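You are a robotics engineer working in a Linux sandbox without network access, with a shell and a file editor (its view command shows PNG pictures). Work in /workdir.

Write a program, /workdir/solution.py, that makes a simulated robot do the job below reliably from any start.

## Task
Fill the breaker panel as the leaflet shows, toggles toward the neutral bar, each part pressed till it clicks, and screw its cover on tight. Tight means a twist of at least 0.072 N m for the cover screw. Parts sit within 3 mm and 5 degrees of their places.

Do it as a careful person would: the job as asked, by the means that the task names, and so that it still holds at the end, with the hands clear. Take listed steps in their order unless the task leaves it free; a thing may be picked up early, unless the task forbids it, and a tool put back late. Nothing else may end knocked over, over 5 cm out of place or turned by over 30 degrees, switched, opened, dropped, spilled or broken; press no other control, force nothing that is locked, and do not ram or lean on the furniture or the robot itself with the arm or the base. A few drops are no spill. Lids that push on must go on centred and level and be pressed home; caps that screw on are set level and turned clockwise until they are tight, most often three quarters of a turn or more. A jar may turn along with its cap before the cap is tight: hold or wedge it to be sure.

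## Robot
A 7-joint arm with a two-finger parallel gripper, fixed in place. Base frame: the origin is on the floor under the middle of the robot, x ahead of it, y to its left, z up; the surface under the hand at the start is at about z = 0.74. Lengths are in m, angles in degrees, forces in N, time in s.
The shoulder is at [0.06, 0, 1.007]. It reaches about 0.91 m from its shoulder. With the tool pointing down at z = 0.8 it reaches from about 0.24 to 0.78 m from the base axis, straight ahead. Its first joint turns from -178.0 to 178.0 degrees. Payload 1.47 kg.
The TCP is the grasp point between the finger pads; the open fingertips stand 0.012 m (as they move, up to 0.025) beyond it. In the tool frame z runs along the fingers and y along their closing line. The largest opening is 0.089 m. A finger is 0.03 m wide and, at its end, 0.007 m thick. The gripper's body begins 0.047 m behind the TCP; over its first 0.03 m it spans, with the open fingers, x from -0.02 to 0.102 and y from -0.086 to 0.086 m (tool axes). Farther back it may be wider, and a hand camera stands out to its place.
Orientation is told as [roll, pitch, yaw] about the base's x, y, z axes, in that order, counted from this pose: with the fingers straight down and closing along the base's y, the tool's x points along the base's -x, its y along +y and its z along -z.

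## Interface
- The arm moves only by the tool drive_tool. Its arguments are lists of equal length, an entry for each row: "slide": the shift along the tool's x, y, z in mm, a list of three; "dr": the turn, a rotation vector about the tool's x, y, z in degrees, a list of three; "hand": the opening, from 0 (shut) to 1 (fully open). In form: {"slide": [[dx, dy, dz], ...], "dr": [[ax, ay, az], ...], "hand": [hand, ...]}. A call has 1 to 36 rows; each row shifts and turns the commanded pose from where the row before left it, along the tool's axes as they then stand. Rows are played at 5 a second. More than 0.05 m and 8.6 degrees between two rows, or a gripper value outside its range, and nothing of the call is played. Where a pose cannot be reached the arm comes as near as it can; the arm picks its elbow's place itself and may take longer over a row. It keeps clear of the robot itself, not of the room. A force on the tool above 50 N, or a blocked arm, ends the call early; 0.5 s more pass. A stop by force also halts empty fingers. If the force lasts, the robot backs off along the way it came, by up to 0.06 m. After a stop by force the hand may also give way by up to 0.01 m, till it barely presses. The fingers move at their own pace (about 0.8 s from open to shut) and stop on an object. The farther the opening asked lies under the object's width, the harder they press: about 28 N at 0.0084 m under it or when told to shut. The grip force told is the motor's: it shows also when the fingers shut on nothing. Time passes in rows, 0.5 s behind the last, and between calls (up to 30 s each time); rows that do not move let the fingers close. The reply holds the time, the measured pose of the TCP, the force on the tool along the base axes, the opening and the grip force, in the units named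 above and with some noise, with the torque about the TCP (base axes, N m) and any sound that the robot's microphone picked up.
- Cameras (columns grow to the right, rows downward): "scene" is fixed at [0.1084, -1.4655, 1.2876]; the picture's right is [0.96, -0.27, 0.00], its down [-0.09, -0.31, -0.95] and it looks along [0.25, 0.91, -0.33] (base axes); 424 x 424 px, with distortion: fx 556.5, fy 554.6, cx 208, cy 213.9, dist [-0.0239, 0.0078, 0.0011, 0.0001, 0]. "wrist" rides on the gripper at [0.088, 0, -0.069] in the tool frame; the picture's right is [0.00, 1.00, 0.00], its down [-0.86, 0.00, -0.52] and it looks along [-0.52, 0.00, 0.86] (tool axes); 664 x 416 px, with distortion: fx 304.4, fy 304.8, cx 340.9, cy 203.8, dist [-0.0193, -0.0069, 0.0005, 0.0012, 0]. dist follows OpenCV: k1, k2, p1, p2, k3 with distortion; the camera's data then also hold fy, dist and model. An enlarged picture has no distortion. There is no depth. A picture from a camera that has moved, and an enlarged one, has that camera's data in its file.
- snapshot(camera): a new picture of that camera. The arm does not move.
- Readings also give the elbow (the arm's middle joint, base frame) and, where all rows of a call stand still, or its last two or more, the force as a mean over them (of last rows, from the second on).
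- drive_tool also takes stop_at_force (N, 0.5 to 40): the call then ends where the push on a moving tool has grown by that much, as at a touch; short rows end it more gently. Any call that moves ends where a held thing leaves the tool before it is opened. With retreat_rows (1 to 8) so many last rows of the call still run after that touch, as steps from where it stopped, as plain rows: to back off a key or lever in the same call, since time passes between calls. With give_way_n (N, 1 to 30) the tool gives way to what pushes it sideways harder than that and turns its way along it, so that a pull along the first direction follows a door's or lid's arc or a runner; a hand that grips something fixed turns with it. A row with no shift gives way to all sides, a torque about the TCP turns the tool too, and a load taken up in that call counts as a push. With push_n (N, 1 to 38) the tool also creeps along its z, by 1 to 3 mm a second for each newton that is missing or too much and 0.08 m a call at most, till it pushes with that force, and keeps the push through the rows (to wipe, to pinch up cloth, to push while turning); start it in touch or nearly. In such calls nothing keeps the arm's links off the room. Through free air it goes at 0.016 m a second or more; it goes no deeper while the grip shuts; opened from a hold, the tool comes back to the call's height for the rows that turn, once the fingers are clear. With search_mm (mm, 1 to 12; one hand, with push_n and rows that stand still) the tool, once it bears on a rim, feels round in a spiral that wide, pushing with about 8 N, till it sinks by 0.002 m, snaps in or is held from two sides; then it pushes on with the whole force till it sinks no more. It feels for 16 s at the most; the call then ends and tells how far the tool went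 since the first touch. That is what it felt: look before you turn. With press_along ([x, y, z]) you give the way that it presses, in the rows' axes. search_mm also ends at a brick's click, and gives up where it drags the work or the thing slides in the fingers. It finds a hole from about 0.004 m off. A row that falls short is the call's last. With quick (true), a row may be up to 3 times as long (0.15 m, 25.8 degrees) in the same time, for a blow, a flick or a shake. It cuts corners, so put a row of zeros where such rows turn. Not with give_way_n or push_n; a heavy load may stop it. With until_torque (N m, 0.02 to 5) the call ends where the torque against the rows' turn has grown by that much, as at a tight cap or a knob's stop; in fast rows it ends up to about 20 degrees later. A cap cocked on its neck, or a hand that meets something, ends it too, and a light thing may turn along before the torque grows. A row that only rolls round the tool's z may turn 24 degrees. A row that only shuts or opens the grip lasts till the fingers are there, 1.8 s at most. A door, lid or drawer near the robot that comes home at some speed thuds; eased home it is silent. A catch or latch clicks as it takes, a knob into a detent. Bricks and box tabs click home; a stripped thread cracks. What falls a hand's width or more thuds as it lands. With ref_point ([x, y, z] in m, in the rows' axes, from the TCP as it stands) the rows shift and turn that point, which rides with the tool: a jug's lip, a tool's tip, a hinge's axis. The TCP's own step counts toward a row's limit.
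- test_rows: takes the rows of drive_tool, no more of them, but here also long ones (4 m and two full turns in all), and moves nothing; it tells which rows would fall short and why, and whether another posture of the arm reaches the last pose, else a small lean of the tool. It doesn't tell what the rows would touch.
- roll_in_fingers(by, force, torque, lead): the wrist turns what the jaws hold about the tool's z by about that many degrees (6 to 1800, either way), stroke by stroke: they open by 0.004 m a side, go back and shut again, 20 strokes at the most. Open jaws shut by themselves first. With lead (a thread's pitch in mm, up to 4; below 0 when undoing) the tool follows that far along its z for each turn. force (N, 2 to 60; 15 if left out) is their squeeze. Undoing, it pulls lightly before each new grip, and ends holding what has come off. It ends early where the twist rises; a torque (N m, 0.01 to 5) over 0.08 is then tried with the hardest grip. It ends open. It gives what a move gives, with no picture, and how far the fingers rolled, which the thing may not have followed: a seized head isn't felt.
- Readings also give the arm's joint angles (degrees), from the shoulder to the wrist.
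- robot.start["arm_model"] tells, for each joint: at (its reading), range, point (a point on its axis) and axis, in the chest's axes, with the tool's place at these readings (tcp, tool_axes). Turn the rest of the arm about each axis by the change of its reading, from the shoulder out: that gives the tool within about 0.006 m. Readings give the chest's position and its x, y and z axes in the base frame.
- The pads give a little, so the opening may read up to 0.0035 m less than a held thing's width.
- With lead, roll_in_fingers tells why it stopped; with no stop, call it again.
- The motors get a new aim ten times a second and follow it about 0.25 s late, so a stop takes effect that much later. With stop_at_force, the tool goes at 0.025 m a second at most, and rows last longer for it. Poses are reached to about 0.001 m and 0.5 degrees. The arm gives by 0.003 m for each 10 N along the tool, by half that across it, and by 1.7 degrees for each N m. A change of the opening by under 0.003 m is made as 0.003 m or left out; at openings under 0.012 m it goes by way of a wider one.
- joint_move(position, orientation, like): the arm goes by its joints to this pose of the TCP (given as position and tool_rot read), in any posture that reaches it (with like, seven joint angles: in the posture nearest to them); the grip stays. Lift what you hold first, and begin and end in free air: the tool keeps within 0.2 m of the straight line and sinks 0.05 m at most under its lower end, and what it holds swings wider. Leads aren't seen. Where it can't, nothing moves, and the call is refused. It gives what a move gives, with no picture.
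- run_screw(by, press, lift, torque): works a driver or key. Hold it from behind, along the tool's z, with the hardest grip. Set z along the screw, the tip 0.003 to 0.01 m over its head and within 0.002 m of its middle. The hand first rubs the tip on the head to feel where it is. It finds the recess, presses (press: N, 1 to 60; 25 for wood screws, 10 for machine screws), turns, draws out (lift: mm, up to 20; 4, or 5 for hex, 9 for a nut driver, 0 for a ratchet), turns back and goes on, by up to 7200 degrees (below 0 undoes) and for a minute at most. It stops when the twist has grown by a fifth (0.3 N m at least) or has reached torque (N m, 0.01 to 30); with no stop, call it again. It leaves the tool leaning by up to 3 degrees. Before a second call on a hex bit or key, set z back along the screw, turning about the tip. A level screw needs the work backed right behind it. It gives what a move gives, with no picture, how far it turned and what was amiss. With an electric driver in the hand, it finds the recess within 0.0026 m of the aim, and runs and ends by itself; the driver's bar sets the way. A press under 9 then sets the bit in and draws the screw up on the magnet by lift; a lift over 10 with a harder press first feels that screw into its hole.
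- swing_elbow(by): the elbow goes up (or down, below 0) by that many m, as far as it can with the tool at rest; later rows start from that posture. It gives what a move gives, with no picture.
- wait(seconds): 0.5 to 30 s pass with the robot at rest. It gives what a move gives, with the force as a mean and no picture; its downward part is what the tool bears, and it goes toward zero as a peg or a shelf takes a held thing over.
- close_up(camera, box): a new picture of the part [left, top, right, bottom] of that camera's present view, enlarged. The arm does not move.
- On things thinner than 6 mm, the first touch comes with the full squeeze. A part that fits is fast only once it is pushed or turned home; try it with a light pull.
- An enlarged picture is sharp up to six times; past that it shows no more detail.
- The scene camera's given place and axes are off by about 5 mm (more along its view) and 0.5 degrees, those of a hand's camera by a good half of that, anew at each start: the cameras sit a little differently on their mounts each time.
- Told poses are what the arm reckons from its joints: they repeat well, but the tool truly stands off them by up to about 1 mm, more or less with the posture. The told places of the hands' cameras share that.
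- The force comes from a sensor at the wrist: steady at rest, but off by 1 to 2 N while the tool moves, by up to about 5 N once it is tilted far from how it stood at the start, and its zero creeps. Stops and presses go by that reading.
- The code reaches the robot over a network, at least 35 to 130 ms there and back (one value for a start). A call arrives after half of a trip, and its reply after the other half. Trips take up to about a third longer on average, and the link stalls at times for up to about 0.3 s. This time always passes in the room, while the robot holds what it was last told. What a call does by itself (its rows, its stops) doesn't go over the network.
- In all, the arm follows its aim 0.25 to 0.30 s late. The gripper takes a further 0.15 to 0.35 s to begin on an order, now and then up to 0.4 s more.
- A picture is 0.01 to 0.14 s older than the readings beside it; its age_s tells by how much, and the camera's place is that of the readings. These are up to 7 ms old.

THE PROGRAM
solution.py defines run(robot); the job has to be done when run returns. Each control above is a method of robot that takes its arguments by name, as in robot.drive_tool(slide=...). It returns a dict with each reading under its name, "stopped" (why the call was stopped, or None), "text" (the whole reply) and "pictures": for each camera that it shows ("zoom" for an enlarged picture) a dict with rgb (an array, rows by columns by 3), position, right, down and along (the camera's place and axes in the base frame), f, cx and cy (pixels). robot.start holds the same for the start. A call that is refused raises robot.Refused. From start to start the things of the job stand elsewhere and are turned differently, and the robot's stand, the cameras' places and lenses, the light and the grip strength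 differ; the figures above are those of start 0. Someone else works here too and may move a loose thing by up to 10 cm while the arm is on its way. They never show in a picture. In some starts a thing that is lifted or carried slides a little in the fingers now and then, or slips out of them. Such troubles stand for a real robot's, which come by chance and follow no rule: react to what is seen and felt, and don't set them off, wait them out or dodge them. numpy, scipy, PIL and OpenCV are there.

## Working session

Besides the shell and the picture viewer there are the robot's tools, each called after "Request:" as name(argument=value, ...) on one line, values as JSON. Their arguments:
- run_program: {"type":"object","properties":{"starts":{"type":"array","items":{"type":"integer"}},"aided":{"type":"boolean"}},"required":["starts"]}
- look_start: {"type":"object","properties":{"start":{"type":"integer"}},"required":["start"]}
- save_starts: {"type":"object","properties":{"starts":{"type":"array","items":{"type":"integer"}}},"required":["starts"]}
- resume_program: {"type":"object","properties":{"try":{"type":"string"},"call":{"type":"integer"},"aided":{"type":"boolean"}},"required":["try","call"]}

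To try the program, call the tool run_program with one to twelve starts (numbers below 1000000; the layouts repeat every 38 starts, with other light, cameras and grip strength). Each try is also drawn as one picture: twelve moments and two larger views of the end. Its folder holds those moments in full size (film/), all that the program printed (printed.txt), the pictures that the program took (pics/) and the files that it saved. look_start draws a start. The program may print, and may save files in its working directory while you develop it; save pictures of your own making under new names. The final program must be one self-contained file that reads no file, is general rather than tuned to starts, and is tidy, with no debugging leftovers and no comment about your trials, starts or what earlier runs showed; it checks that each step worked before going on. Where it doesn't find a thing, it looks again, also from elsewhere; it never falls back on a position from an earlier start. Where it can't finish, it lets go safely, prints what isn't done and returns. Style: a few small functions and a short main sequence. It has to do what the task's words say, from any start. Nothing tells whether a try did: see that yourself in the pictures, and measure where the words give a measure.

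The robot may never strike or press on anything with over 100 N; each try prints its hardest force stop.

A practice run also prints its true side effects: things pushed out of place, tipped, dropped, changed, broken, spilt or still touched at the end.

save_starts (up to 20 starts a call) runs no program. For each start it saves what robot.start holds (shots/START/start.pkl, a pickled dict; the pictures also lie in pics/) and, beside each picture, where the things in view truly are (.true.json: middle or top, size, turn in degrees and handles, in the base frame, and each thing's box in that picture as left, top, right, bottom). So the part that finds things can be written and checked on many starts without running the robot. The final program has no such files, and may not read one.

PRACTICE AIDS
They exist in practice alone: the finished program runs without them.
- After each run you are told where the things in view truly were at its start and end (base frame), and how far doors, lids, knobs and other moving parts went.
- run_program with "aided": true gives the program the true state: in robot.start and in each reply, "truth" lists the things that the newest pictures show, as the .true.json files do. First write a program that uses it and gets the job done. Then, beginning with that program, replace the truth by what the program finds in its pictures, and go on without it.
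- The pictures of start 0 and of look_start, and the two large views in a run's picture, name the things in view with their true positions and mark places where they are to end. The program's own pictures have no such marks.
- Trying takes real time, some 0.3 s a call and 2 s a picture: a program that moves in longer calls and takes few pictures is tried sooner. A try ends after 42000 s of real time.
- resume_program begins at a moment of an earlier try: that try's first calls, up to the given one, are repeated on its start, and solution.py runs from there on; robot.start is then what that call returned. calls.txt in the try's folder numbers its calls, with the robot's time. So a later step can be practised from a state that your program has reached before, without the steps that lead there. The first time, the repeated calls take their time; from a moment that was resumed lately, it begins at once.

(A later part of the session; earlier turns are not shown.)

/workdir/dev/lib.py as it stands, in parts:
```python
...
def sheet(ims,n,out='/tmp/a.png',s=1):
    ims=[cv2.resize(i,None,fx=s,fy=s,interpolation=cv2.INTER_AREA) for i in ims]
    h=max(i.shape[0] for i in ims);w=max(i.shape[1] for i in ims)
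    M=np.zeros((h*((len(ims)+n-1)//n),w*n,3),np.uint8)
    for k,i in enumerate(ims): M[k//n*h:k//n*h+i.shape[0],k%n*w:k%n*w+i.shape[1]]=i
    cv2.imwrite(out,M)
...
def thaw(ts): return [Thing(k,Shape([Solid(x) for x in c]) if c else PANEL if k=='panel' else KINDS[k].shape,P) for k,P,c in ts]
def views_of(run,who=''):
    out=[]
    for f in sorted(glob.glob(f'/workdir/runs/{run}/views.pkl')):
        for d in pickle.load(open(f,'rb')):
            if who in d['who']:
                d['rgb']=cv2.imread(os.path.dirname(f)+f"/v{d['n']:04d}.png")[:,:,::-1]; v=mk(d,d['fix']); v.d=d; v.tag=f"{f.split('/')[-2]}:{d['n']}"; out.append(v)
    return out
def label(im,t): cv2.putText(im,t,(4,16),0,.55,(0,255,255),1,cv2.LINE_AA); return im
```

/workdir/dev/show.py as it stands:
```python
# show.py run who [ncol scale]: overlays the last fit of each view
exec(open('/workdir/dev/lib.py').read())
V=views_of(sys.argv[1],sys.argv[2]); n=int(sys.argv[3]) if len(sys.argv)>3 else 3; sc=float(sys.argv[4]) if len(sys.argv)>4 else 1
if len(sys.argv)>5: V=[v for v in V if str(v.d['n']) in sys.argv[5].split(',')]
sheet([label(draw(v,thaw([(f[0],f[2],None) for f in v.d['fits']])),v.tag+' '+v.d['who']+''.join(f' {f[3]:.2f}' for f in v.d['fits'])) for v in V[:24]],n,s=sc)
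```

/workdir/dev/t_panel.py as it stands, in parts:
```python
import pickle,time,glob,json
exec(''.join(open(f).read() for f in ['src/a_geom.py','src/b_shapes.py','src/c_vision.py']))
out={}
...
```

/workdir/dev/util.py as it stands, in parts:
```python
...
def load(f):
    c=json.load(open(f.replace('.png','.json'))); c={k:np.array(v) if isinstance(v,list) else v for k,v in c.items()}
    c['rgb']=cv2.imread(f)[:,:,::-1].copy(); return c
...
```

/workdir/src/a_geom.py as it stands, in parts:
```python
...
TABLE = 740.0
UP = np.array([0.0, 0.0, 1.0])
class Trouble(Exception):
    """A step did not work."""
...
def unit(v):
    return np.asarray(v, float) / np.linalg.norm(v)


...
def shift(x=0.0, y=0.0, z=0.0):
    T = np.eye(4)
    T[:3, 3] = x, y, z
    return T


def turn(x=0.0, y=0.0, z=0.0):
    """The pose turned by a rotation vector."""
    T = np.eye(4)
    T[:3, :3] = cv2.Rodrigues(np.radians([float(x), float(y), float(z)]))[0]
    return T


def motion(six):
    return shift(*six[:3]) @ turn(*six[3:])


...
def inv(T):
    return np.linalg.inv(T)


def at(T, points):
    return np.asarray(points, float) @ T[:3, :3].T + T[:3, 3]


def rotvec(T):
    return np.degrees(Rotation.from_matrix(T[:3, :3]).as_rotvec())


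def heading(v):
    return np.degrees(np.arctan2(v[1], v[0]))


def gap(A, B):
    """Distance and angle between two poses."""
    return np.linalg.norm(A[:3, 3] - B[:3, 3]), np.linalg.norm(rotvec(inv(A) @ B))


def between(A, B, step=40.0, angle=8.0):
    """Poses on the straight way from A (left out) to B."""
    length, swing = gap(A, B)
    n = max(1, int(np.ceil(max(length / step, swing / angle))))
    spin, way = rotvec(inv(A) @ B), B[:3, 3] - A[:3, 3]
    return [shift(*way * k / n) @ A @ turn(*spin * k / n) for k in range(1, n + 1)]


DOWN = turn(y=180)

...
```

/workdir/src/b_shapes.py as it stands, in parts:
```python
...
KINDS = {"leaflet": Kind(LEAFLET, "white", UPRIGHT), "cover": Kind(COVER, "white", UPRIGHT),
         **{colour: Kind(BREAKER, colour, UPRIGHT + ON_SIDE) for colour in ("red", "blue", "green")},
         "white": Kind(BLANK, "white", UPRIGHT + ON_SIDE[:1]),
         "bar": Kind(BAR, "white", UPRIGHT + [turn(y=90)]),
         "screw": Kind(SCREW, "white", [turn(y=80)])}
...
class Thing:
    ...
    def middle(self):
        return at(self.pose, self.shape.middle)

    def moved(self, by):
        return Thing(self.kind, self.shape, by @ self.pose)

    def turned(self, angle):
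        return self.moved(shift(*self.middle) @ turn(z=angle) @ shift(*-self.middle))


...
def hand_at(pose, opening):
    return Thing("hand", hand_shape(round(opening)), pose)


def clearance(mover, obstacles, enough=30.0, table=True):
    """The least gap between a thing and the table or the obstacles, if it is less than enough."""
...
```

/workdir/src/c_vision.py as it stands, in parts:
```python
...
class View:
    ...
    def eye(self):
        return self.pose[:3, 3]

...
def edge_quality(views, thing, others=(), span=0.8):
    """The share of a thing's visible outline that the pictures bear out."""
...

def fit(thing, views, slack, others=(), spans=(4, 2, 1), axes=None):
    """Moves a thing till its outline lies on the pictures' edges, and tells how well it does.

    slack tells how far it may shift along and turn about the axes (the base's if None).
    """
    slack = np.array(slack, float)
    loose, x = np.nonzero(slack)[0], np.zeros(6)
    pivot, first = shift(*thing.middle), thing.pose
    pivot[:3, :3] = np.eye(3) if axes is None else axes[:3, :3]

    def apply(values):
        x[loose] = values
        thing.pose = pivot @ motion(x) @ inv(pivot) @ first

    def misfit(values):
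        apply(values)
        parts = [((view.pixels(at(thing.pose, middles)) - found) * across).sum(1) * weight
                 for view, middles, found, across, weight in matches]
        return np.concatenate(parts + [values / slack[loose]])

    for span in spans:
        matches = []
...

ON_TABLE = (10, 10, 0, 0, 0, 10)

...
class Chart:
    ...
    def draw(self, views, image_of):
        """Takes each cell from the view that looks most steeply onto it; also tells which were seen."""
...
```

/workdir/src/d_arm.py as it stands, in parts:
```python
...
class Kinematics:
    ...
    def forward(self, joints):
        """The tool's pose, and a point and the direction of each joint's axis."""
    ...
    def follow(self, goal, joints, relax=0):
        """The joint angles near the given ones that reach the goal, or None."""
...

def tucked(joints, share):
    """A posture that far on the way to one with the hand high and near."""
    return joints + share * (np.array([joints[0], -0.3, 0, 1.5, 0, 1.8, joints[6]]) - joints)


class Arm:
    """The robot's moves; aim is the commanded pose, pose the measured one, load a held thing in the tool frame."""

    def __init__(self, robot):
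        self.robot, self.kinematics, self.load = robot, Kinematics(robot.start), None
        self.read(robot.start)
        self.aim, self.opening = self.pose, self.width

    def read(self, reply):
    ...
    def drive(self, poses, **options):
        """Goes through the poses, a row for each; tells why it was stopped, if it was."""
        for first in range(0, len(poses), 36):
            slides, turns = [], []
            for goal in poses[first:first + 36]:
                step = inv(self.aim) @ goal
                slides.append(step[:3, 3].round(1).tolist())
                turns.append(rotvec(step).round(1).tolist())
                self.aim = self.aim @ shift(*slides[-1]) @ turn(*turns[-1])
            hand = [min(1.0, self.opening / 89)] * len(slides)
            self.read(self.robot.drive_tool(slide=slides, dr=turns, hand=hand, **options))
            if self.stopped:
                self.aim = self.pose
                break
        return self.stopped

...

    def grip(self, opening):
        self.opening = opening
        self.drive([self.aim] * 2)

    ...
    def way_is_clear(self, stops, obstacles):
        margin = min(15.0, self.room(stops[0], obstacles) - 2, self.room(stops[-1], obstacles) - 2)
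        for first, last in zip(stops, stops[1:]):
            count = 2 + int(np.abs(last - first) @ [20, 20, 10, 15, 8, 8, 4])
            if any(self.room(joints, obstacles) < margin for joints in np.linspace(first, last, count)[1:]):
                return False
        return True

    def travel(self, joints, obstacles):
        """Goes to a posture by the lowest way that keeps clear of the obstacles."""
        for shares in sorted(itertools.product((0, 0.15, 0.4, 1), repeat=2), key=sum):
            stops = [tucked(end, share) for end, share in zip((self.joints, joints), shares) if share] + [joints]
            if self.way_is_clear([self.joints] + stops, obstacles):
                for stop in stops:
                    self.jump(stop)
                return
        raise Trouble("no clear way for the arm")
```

```bash
cd /workdir; python3 - <<'EOF'
import re
p='src/a_geom.py'; s=open(p).read()
old=s[s.index('def between('):s.index('DOWN = turn')]
new='''def spun(pose, angle):
    """The pose turned about the upright through its origin."""
    return shift(*pose[:3, 3]) @ turn(z=angle) @ shift(*-pose[:3, 3]) @ pose


def between(A, B, step=40.0, spin=0.0):
    """Poses on the straight way from A (left out) to B; spin is the part of the turn that is about the upright."""
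    rest, way = rotvec(inv(A) @ spun(B, -spin)), B[:3, 3] - A[:3, 3]
    n = max(1, int(np.ceil(max(np.linalg.norm(way) / step, np.hypot(np.linalg.norm(rest), spin) / 7.8))))
    return [spun(shift(*way * k / n) @ A @ turn(*rest * k / n), spin * k / n) for k in range(1, n + 1)]


'''
s=s.replace(old,new); open(p,'w').write(s)

p='src/d_arm.py'; s=open(p).read()
old=s[s.index('def tucked('):s.index('class Arm')]
new='''    def ways_up(self, joints):
        """Ever longer series of postures that take the hand up and away from where a posture has it."""
        pose, shoulder = self.forward(joints)[0], self.points[0]
        way = shoulder + 450 * unit((pose[:3, 3] - shoulder) * [1, 1, 0]) + 100 * UP - pose[:3, 3]
        raised = [self.follow(shift(*share * way) @ pose, joints) for share in (0.2, 0.5)]
        raised = [posture for posture in raised if posture is not None]
        tucked = np.array([joints[0], -0.3, 0, 1.5, 0, 1.8, joints[6]])
        return [[]] + [[posture] for posture in raised] + [raised[-1:] + [tucked]]


def rows_through(start, poses):
    """The rows of drive_tool that lead through the poses, and the pose where they end."""
    rows = {"slide": [], "dr": []}
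    for goal in poses:
        step = inv(start) @ goal
        rows["slide"].append(step[:3, 3].round(1).tolist())
        rows["dr"].append(rotvec(step).round(1).tolist())
        start = start @ shift(*rows["slide"][-1]) @ turn(*rows["dr"][-1])
    return rows, start


'''
s=s.replace('\n'+old,new)
old=s[s.index('            slides, turns = [], []'):s.index('            if self.stopped:\n                self.aim = self.pose\n                break')]
new='''            rows, self.aim = rows_through(self.aim, poses[first:first + 36])
            hand = [min(1.0, self.opening / 89)] * len(rows["dr"])
            self.read(self.robot.drive_tool(**rows, hand=hand, **options))
'''
s=s.replace(old,new)
s=s.replace('''    def grip(self, opening):''','''    def reaches(self, poses):
        """Whether the robot finds that it gets through the poses."""
        rows, _ = rows_through(self.aim, poses[::-(len(poses) // 36 + 1)][::-1])
        return "every row is in reach" in self.robot.test_rows(**rows, hand=[0] * len(rows["dr"]))

    def grip(self, opening):''')
old=s[s.index('        for shares in sorted('):s.index('            if self.way_is_clear(')]
new='''        ways = itertools.product(*[enumerate(self.kinematics.ways_up(end)) for end in (self.joints, joints)])
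        for (_, up), (_, down) in sorted(ways, key=lambda way: way[0][0] + way[1][0]):
            stops = up + down[::-1] + [joints]
'''
s=s.replace(old,new)
s+='''
    def raised(self, pose, level):
        """The tool's pose straight over a pose with the load's lowest point that far over the table, at least."""
        lowest = at(pose @ self.load.pose, self.load.shape.corners)[:, 2].min()
        return shift(z=max(0, TABLE + level - lowest)) @ pose

    def low_ways(self, goal):
        """Level ways for the load from over where it is to over the goal, the lowest and shortest first."""
        short = (heading(goal[:3, 1]) - heading(self.aim[:3, 1]) + 180) % 360 - 180
        for level, spin in itertools.product((40, 70, 100, 140), (short, short - np.copysign(360, short))):
            first, last = self.raised(self.aim, level), self.raised(goal, level)
            way = last[:3, 3] - first[:3, 3]
            for before, after in ((0, 1), (0, 0), (1, 0)):
                begin, end = shift(*before * way) @ first, shift(*-after * way) @ last
                yield [first] + between(first, begin, 30) + between(begin, end, 30, spin) + between(end, last, 30)

    def glide(self, goal, then, obstacles):
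        """Carries the load low to over the goal, if there is such a way from whose end the arm gets on to then."""
        for way in self.low_ways(goal):
            movers = (mover for pose in way for mover in (self.load.moved(pose), hand_at(pose, self.width)))
            if all(clearance(mover, obstacles, 12) >= 12 for mover in movers) and self.reaches(way + [goal, then]):
                if self.drive(between(self.aim, way[0], 15) + way):
                    raise Trouble(f"the arm was stopped: {self.stopped}")
                return True
        return False
'''
open(p,'w').write(s)
EOF
sed -n 45,80p src/d_arm.py; python3 dev/show.py '02[1-4]*' carry 4 0.5; python3 - <<'EOF'
exec(open('/workdir/dev/lib.py').read())
print(len(views_of('02[1-4]*','carry')))
EOF
```

```text
            return None
        swing = np.arctan2(wrist[1], wrist[0])
        side = np.array([-np.sin(swing), np.cos(swing), 0])
        roll = np.arctan2(-goal[:3, 0] @ side, -goal[:3, 1] @ side)
        for last in (roll, -roll) if abs(roll) > 2.2 else (roll,):
            joints = self.follow(goal, np.array([swing, 0, 0, 1.7, 0, 1.6, np.clip(last, -2.8, 2.8)]), relax=6)
            if joints is not None:
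                return joints
        return None

    def ways_up(self, joints):
        """Ever longer series of postures that take the hand up and away from where a posture has it."""
        pose, shoulder = self.forward(joints)[0], self.points[0]
        way = shoulder + 450 * unit((pose[:3, 3] - shoulder) * [1, 1, 0]) + 100 * UP - pose[:3, 3]
        raised = [self.follow(shift(*share * way) @ pose, joints) for share in (0.2, 0.5)]
        raised = [posture for posture in raised if posture is not None]
        tucked = np.array([joints[0], -0.3, 0, 1.5, 0, 1.8, joints[6]])
        return [[]] + [[posture] for posture in raised] + [raised[-1:] + [tucked]]


def rows_through(start, poses):
    """The rows of drive_tool that lead through the poses, and the pose where they end."""
    rows = {"slide": [], "dr": []}
    for goal in poses:
        step = inv(start) @ goal
        rows["slide"].append(step[:3, 3].round(1).tolist())
        rows["dr"].append(rotvec(step).round(1).tolist())
        start = start @ shift(*rows["slide"][-1]) @ turn(*rows["dr"][-1])
    return rows, start


class Arm:
    """The robot's moves; aim is the commanded pose, pose the measured one, load a held thing in the tool frame."""

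    def __init__(self, robot):
        self.robot, self.kinematics, self.load = robot, Kinematics(robot.start), None
110
```

View /tmp/a.png

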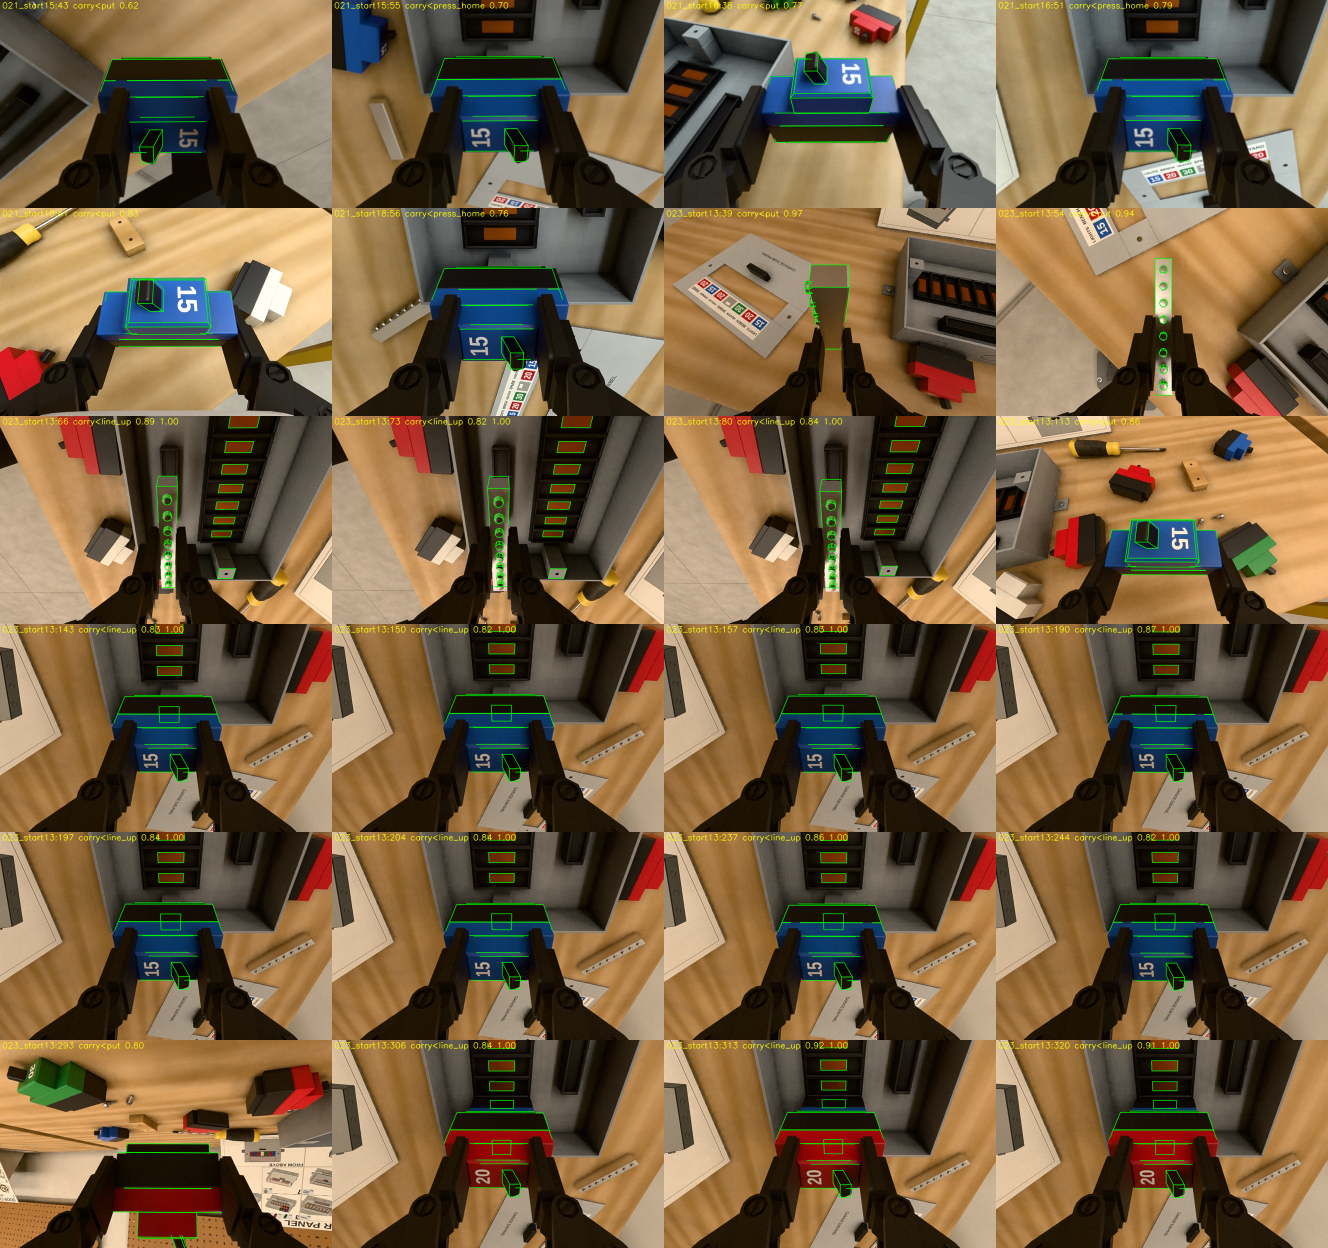

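```bash
cd /workdir; cat > dev/t_hand.py <<'EOF'
exec(open('/workdir/dev/lib.py').read())
def six(T): return np.r_[T[:3,3],rotvec(T)].round(1)
prev=None
for v in views_of(sys.argv[1],'carry'):
    load=thaw(v.d['load'])[0]; H=v.d['hand']
    if prev is not None and prev[0]==v.tag.split(':')[0] and v.d['n']-prev[1]<9: prev=(prev[0],v.d['n']); continue
    prev=(v.tag.split(':')[0],v.d['n'])
    out=[]
    for slack,spans in (((1,1,.3,0,0,0),(2,1,.6)),((3,1,3,0,4,0),(4,2,1,.6))):
        t=load.moved(H); P=t.pose.copy(); q=fit(t,[v],slack,spans=spans,axes=H); C=shift(*at(P,t.shape.middle)); C[:3,:3]=H[:3,:3]
        out.append(f"{q:.2f} {edge_quality([v],t,span=.4):.2f} {six(inv(C)@t.pose@inv(P)@C)[[0,1,2,4]]}")
    print(v.tag[4:],load.kind,round(v.d['w']),v.d['who'][6:],*out)
EOF
python3 dev/t_hand.py '02[3-4]*'
```

```text
start13:39 bar 16 put 0.97 0.93 [ 0.1  0.  -0.2  0. ] 0.97 0.93 [ 0.   0.  -0.2 -0.2]
start13:54 bar 12 put 0.94 0.87 [ 1.1 -0.2  0.1  0. ] 0.94 0.87 [ 1.  -0.2  0.2 -0.1]
start13:66 bar 12 line_up 0.89 0.78 [-0.1 -0.1  0.9  0. ] 0.89 0.78 [ 0.4 -0.   0.4  0.5]
start13:113 blue 72 put 0.86 0.76 [ 0.6 -0.4 -0.6  0. ] 0.86 0.76 [ 0.5 -0.4 -0.6 -0.2]
start13:143 blue 38 line_up 0.83 0.79 [-0.5  0.1  0.4 -0. ] 0.83 0.79 [-0.7  0.1  0.7  0.3]
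start13:190 blue 38 line_up 0.87 0.80 [-1.  -0.4  0.2 -0. ] 0.87 0.80 [-1.1 -0.4  0.2  0. ]
start13:237 blue 38 line_up 0.84 0.80 [-1.   0.2  0.3  0. ] 0.86 0.80 [-1.1  0.2  0.5  0.2]
start13:293 red 72 put 0.80 0.70 [-1.2  0.5  0.5 -0. ] 0.80 0.75 [-0.5  0.3  0.3  3.4]
start13:306 red 38 line_up 0.84 0.83 [ 0.1  0.5  0.2 -0. ] 0.84 0.83 [-0.   0.5  0.4  0.1]
start13:353 red 38 line_up 0.94 0.81 [0.5 0.1 0.7 0. ] 0.94 0.81 [ 0.6  0.1  0.5 -0.1]
start13:400 red 38 line_up 0.84 0.79 [-0.2 -0.   0.4 -0. ] 0.85 0.79 [-0.4 -0.   0.7  0.3]
start13:423 green 72 put 0.86 0.77 [ 0.9 -0.1 -0.3  0. ] 0.86 0.77 [ 1.  -0.  -0.3  0. ]
start13:436 green 38 line_up 0.85 0.84 [-0.7 -0.   0.3  0. ] 0.85 0.84 [-0.8 -0.   0.5  0.2]
start13:483 green 38 line_up 0.91 0.83 [-0.1  0.2  0.4  0. ] 0.90 0.83 [-0.2  0.2  0.5  0.2]
start13:530 green 38 line_up 0.92 0.84 [-0.1 -0.3  0.5  0. ] 0.95 0.82 [-0.5 -0.3  1.6  2.5]
start15:60 blue 38 put 0.26 0.23 [0.7 0.2 1.1 0. ] 0.82 0.73 [0.6 0.2 4.5 0.3]
start15:72 blue 38 line_up 0.84 0.77 [ 0.2  0.4 -0.1 -0. ] 0.87 0.77 [0.1 0.4 0.1 0.3]
start15:119 blue 38 line_up 0.83 0.75 [ 0.1  0.4 -0.4  0. ] 0.86 0.75 [ 0.   0.4 -0.3  0.2]
start15:166 blue 38 line_up 0.78 0.78 [0.  0.4 3.1 0. ] 0.89 0.78 [-0.2  0.4  3.5  0.7]
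start15:183 red 72 put 0.80 0.73 [ 0.5 -0.1 -0.4 -0. ] 0.80 0.73 [ 0.4 -0.1 -0.4 -0. ]
start15:197 red 38 line_up 0.89 0.77 [-0.5  0.5  0.3  0. ] 0.88 0.77 [-0.5  0.5  0.3 -0.1]
start15:214 green 72 put 0.41 0.34 [ 0.1 -0.   0.1 -0. ] 0.61 0.59 [ 2.9 -0.1 -3.   8.8]
start15:249 green 38 put 0.70 0.62 [ 0.2  0.1  0.4 -0. ] 0.70 0.62 [0.2 0.1 0.4 0. ]
start15:262 green 72 put 0.80 0.72 [ 0.8 -0.1 -0.1  0. ] 0.81 0.73 [ 0.7 -0.1 -0.1 -0.1]
start15:276 green 38 line_up 0.90 0.77 [-0.2  0.3 -0.   0. ] 0.90 0.77 [-0.3  0.3  0.2  0.2]
start16:39 bar 16 put 0.90 0.83 [-0.   0.7  0.1  0. ] 0.90 0.80 [-0.1  0.8  0.5 -0.8]
start16:53 bar 12 put 0.86 0.70 [ 0.4  0.1 -0.1  0. ] 0.93 0.82 [ 3.5 -0.2 -3.9  0.9]
start16:66 bar 12 line_up 0.51 0.40 [-1.4  0.   2.   0. ] 0.51 0.41 [ 0.1 -0.   0.7  1.3]
start16:113 blue 72 put 0.85 0.82 [ 0.1  0.1 -0.3  0. ] 0.85 0.83 [ 0.1  0.1 -0.3 -0.1]
start16:126 blue 38 line_up 0.90 0.81 [-0.5  0.2  3.6  0. ] 0.90 0.81 [-0.5  0.2  3.6  0.1]
start16:173 blue 38 line_up 0.90 0.79 [-0.3  0.3  0.   0. ] 0.90 0.78 [-0.2  0.3 -0.  -0.1]
start16:220 blue 38 line_up 0.28 0.26 [0.3 0.3 0.9 0. ] 0.90 0.80 [0.1 0.3 5.  1.2]
start17:41 bar 16 put 0.93 0.81 [ 1.   0.3  0.2 -0. ] 0.93 0.83 [ 0.9  0.3  0.4 -0. ]
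start17:53 bar 12 put 0.83 0.71 [-0.   0.2 -0.2  0. ] 0.85 0.77 [ 2.8  0.4 -2.5  1.2]
start17:65 bar 12 line_up 0.63 0.50 [-0.1 -0.   0.1 -0. ] 0.66 0.55 [ 4.   0.2 -3.6  2. ]
start17:96 blue 72 put 0.83 0.72 [ 0.8 -0.4  0.6 -0. ] 0.78 0.49 [ 4.5 -0.5 -3.3  2.3]
start17:127 blue 72 put 0.58 0.51 [ 0.3  0.   0.  -0. ] 0.80 0.76 [-1.7 -0.5  2.1 -3.7]
start17:140 blue 38 line_up 0.93 0.79 [0.4 0.  0.7 0. ] 0.93 0.80 [ 0.5  0.   0.6 -0.2]
start17:173 blue 72 put 0.81 0.73 [ 0.2 -0.  -0.1  0. ] 0.82 0.75 [ 0.1 -0.1 -0.  -0.3]
start17:187 blue 38 line_up 0.93 0.84 [-0.3  0.6  0.7  0. ] 0.93 0.84 [-0.3  0.6  0.7 -0. ]
start17:217 blue 38 line_up 0.93 0.86 [0.9 0.9 0.6 0. ] 0.93 0.85 [ 0.9  0.9  0.5 -0.1]
start17:247 blue 38 line_up 0.92 0.82 [-0.8  0.3  0.6  0. ] 0.91 0.83 [-0.8  0.3  0.6 -0.1]
start18:60 blue 72 put 0.89 0.88 [ 0.9 -0.4 -0.3  0. ] 0.89 0.88 [ 1.  -0.4 -0.3  0.2]
start18:73 blue 38 line_up 0.94 0.84 [0.1 0.4 0.2 0. ] 0.94 0.84 [-0.1  0.4  0.5  0.3]
start18:90 red 72 put 0.82 0.82 [ 0.8 -0.  -0.6  0. ] 0.82 0.82 [ 0.8 -0.  -0.6  0.1]
start18:104 red 38 line_up 0.96 0.86 [-0.3  0.3  0.3  0. ] 0.96 0.84 [-0.3  0.3  0.2 -0.1]
start18:120 green 72 put 0.81 0.78 [ 1.4 -0.  -0.7 -0. ] 0.81 0.78 [ 1.4 -0.  -0.7  0. ]
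start18:133 green 38 line_up 0.95 0.82 [ 0.   1.  -0.8 -0. ] 0.95 0.82 [ 0.1  1.  -0.8 -0. ]
start9:39 bar 16 put 0.84 0.66 [0.4 0.  0.3 0. ] 0.88 0.72 [-0.8  0.3  1.7 -0.5]
start9:71 blue 72 put 0.84 0.81 [0.3 0.1 0.6 0. ] 0.84 0.81 [0.3 0.1 0.7 0.1]
start9:84 blue 38 line_up 0.95 0.85 [ 1.  -0.2 -0.6  0. ] 0.94 0.84 [ 1.  -0.2 -0.4  0.3]
start9:152 blue 38 line_up 0.96 0.91 [ 0.2 -0.1  0.2 -0. ] 0.96 0.86 [ 0.3 -0.1  0.  -0.2]
start9:175 red 72 put 0.84 0.77 [ 1.2  0.2  0.1 -0. ] 0.85 0.77 [ 1.4  0.2 -0.1  0.4]
start9:187 red 38 line_up 0.42 0.39 [ 0.5 -0.4  1.9  0. ] 0.96 0.85 [ 0.5 -0.4  4.1 -0.8]
start9:234 red 38 line_up 0.30 0.29 [ 0.8 -0.5  1.   0. ] 0.86 0.80 [ 0.6 -0.5  4.7  0.6]
start9:281 red 38 line_up 0.98 0.87 [ 0.6  0.1  0.3 -0. ] 0.98 0.87 [0.5 0.1 0.5 0.1]
start9:311 green 72 put 0.87 0.77 [ 0.6 -0.2 -0.3 -0. ] 0.86 0.78 [ 0.5 -0.2 -0.3 -0.3]
start9:346 green 72 put 0.89 0.81 [ 0.8  0.2 -0.1  0. ] 0.90 0.80 [ 0.8  0.2 -0.2  0. ]
start9:360 green 38 line_up 0.94 0.84 [-0.9 -0.3  0.9  0. ] 0.94 0.83 [-0.8 -0.3  0.8 -0.1]
start9:407 green 38 line_up 0.95 0.86 [ 0.6 -0.3  0.   0. ] 0.95 0.85 [ 0.6 -0.3  0.1  0.1]
start9:454 green 38 line_up 0.33 0.32 [ 0.7 -0.3  0.7 -0. ] 0.82 0.80 [ 0.7 -0.3  4.2  0.7]
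start13:38 blue 72 put 0.87 0.77 [ 0.3 -0.1  0.4 -0. ] 0.80 0.46 [ 3.2  0.2 -3.1  2. ]
```

```bash
cd /workdir; python3 - <<'EOF'
p='src/c_vision.py'; s=open(p).read()
s=s.replace('''    slack = np.array(slack, float)
    loose, x = np.nonzero(slack)[0], np.zeros(6)
    pivot, first = shift(*thing.middle), thing.pose
    pivot[:3, :3] = np.eye(3) if axes is None else axes[:3, :3]

    def apply(values):
        x[loose] = values
        thing.pose = pivot @ motion(x) @ inv(pivot) @ first
''','''    slack, first = np.array(slack, float), thing.moved(np.eye(4))
    loose, x = np.nonzero(slack)[0], np.zeros(6)

    def apply(values):
        x[loose] = values
        thing.pose = first.nudged(x, axes).pose
''')
s=s.replace("def fit(thing, views, slack, others=(), spans=(4, 2, 1), axes=None):","def fit(thing, views, slack, others=(), spans=(4, 2, 1), axes=np.eye(4)):").replace("about the axes (the base's if None).","about the axes.")
s=s.replace('''ON_TABLE = (10''','''def refit(thing, views, slack, others=(), axes=np.eye(4)):
    """Like fit, from several first guesses; the farther it moves the thing, the better that has to fit."""
    best, most = thing, -1.0
    for steps in itertools.product(*[(0, -1, 1) if extent > 2 else (0,) for extent in slack]):
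        guess = thing.nudged(np.multiply(steps, slack), axes)
        fit(guess, views, slack, others, (2, 1, 0.6), axes)
        score = edge_quality(views, guess, others, 0.5) - 0.006 * np.hypot(*gap(guess.pose, thing.pose))
        if score > most:
            best, most = guess, score
    thing.pose = best.pose
    return edge_quality(views, thing, others)


ON_TABLE = (10''')
open(p,'w').write(s)
p='src/b_shapes.py'; s=open(p).read()
s=s.replace('''    def turned(self, angle):
        return self.moved(shift(*self.middle) @ turn(z=angle) @ shift(*-self.middle))
''','''    def nudged(self, six, axes=np.eye(4)):
        """The thing shifted along the axes and turned about them at its middle."""
        pivot = shift(*self.middle - axes[:3, 3]) @ axes
        return self.moved(pivot @ motion(six) @ inv(pivot))

    def turned(self, angle):
        return self.nudged((0, 0, 0, 0, 0, angle))
''')
open(p,'w').write(s)
EOF
cat > dev/t_hand.py <<'EOF'
exec(open('/workdir/dev/lib.py').read())
def six(T): return np.r_[T[:3,3],rotvec(T)].round(1)
prev=None; ims=[]
for v in views_of(sys.argv[1],sys.argv[2]):
    if prev is not None and prev[0]==v.tag.split(':')[0] and v.d['n']-prev[1]<9: prev=(prev[0],v.d['n']); continue
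    prev=(v.tag.split(':')[0],v.d['n'])
    k,P,P1,q1=v.d['fits'][0]; t=Thing(k,KINDS[k].shape,P.copy()); t0=time.time()
    if sys.argv[2]=='carry': H=v.d['hand']; q=refit(t,[v],(4,1,4,0,6,0),axes=H); sel=[0,1,2,4]
    else: H=np.eye(4); q=refit(t,[v],(4,4,0,0,0,2),[x for x in thaw(v.d['things']) if gap(x.pose,P)[0]>1]); sel=[0,1,5]
    C=shift(*at(P,t.shape.middle)); C[:3,:3]=H[:3,:3]
    a,b=six(inv(C)@t.pose@inv(P)@C)[sel],six(inv(C)@P1@inv(P)@C)[sel]
    if abs(a-b).max()>1 or q<.75: print(v.tag[4:],k,round(v.d['w']),f'{q:.2f}',a,f'old {q1:.2f}',b,round(time.time()-t0,1)); ims.append(label(draw(v,[t]),v.tag+f' {q:.2f}'))
sheet(ims[:16],4,s=.55)
EOF
python3 dev/t_hand.py '02[3-4]*' carry; cp /tmp/a.png /tmp/b.png;  python3 dev/t_hand.py '02[3-4]*' take
```

```text
start13:530 green 38 0.90 [-0.1 -0.3  0.5 -0.1] old 0.93 [-0.1 -0.4  1.1  2.4] 0.8
start15:214 green 72 0.83 [ 2.8  0.1  3.4 -1.1] old 0.65 [ 1.9  0.3 -2.1  8.8] 0.7
start15:249 green 38 0.70 [0.2 0.1 0.3 0.1] old 0.70 [0.2 0.1 0.4 0. ] 0.6
start16:53 bar 12 0.98 [2.2 0.1 1.5 2.5] old 0.93 [ 3.2 -0.2 -3.7  0.9] 0.7
start16:66 bar 12 0.87 [ 4.7 -0.  -0.   0.4] old 0.51 [-0.6 -0.   1.3  0.7] 0.8
start17:53 bar 12 0.90 [ 1.7  0.1 -1.7  6.8] old 0.85 [ 2.8  0.4 -2.4  1.2] 1.0
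start17:65 bar 12 0.82 [-1.3  0.  -2.6  1.6] old 0.66 [ 4.1  0.2 -3.6  2. ] 0.8
start17:96 blue 72 0.82 [ 0.8 -0.4  0.7 -0.1] old 0.78 [ 4.5 -0.5 -3.3  2.2] 0.7
start18:104 red 38 0.93 [-0.6  0.3  1.6  1.2] old 0.96 [-0.3  0.3  0.2 -0.1] 0.9
start13:38 blue 72 0.85 [ 0.2 -0.1  0.4 -0.3] old 0.80 [ 3.2  0.2 -3.2  2. ] 0.6
start16:47 bar 24 0.69 [-0.2 -0.8  0.1] old 0.69 [-0.2 -0.8 -0.2] 0.3
start16:61 bar 24 0.85 [2.3 3.9 0.2] old 0.43 [-0.2 -0.3  0.2] 0.3
start17:48 bar 24 0.74 [ 0.2 -0.6 -0.6] old 0.74 [ 0.2 -0.6 -1. ] 0.3
start17:60 bar 24 0.90 [ 3.6 -2.1 -0.1] old 0.40 [-0.6  0.3 -0.1] 0.3
```

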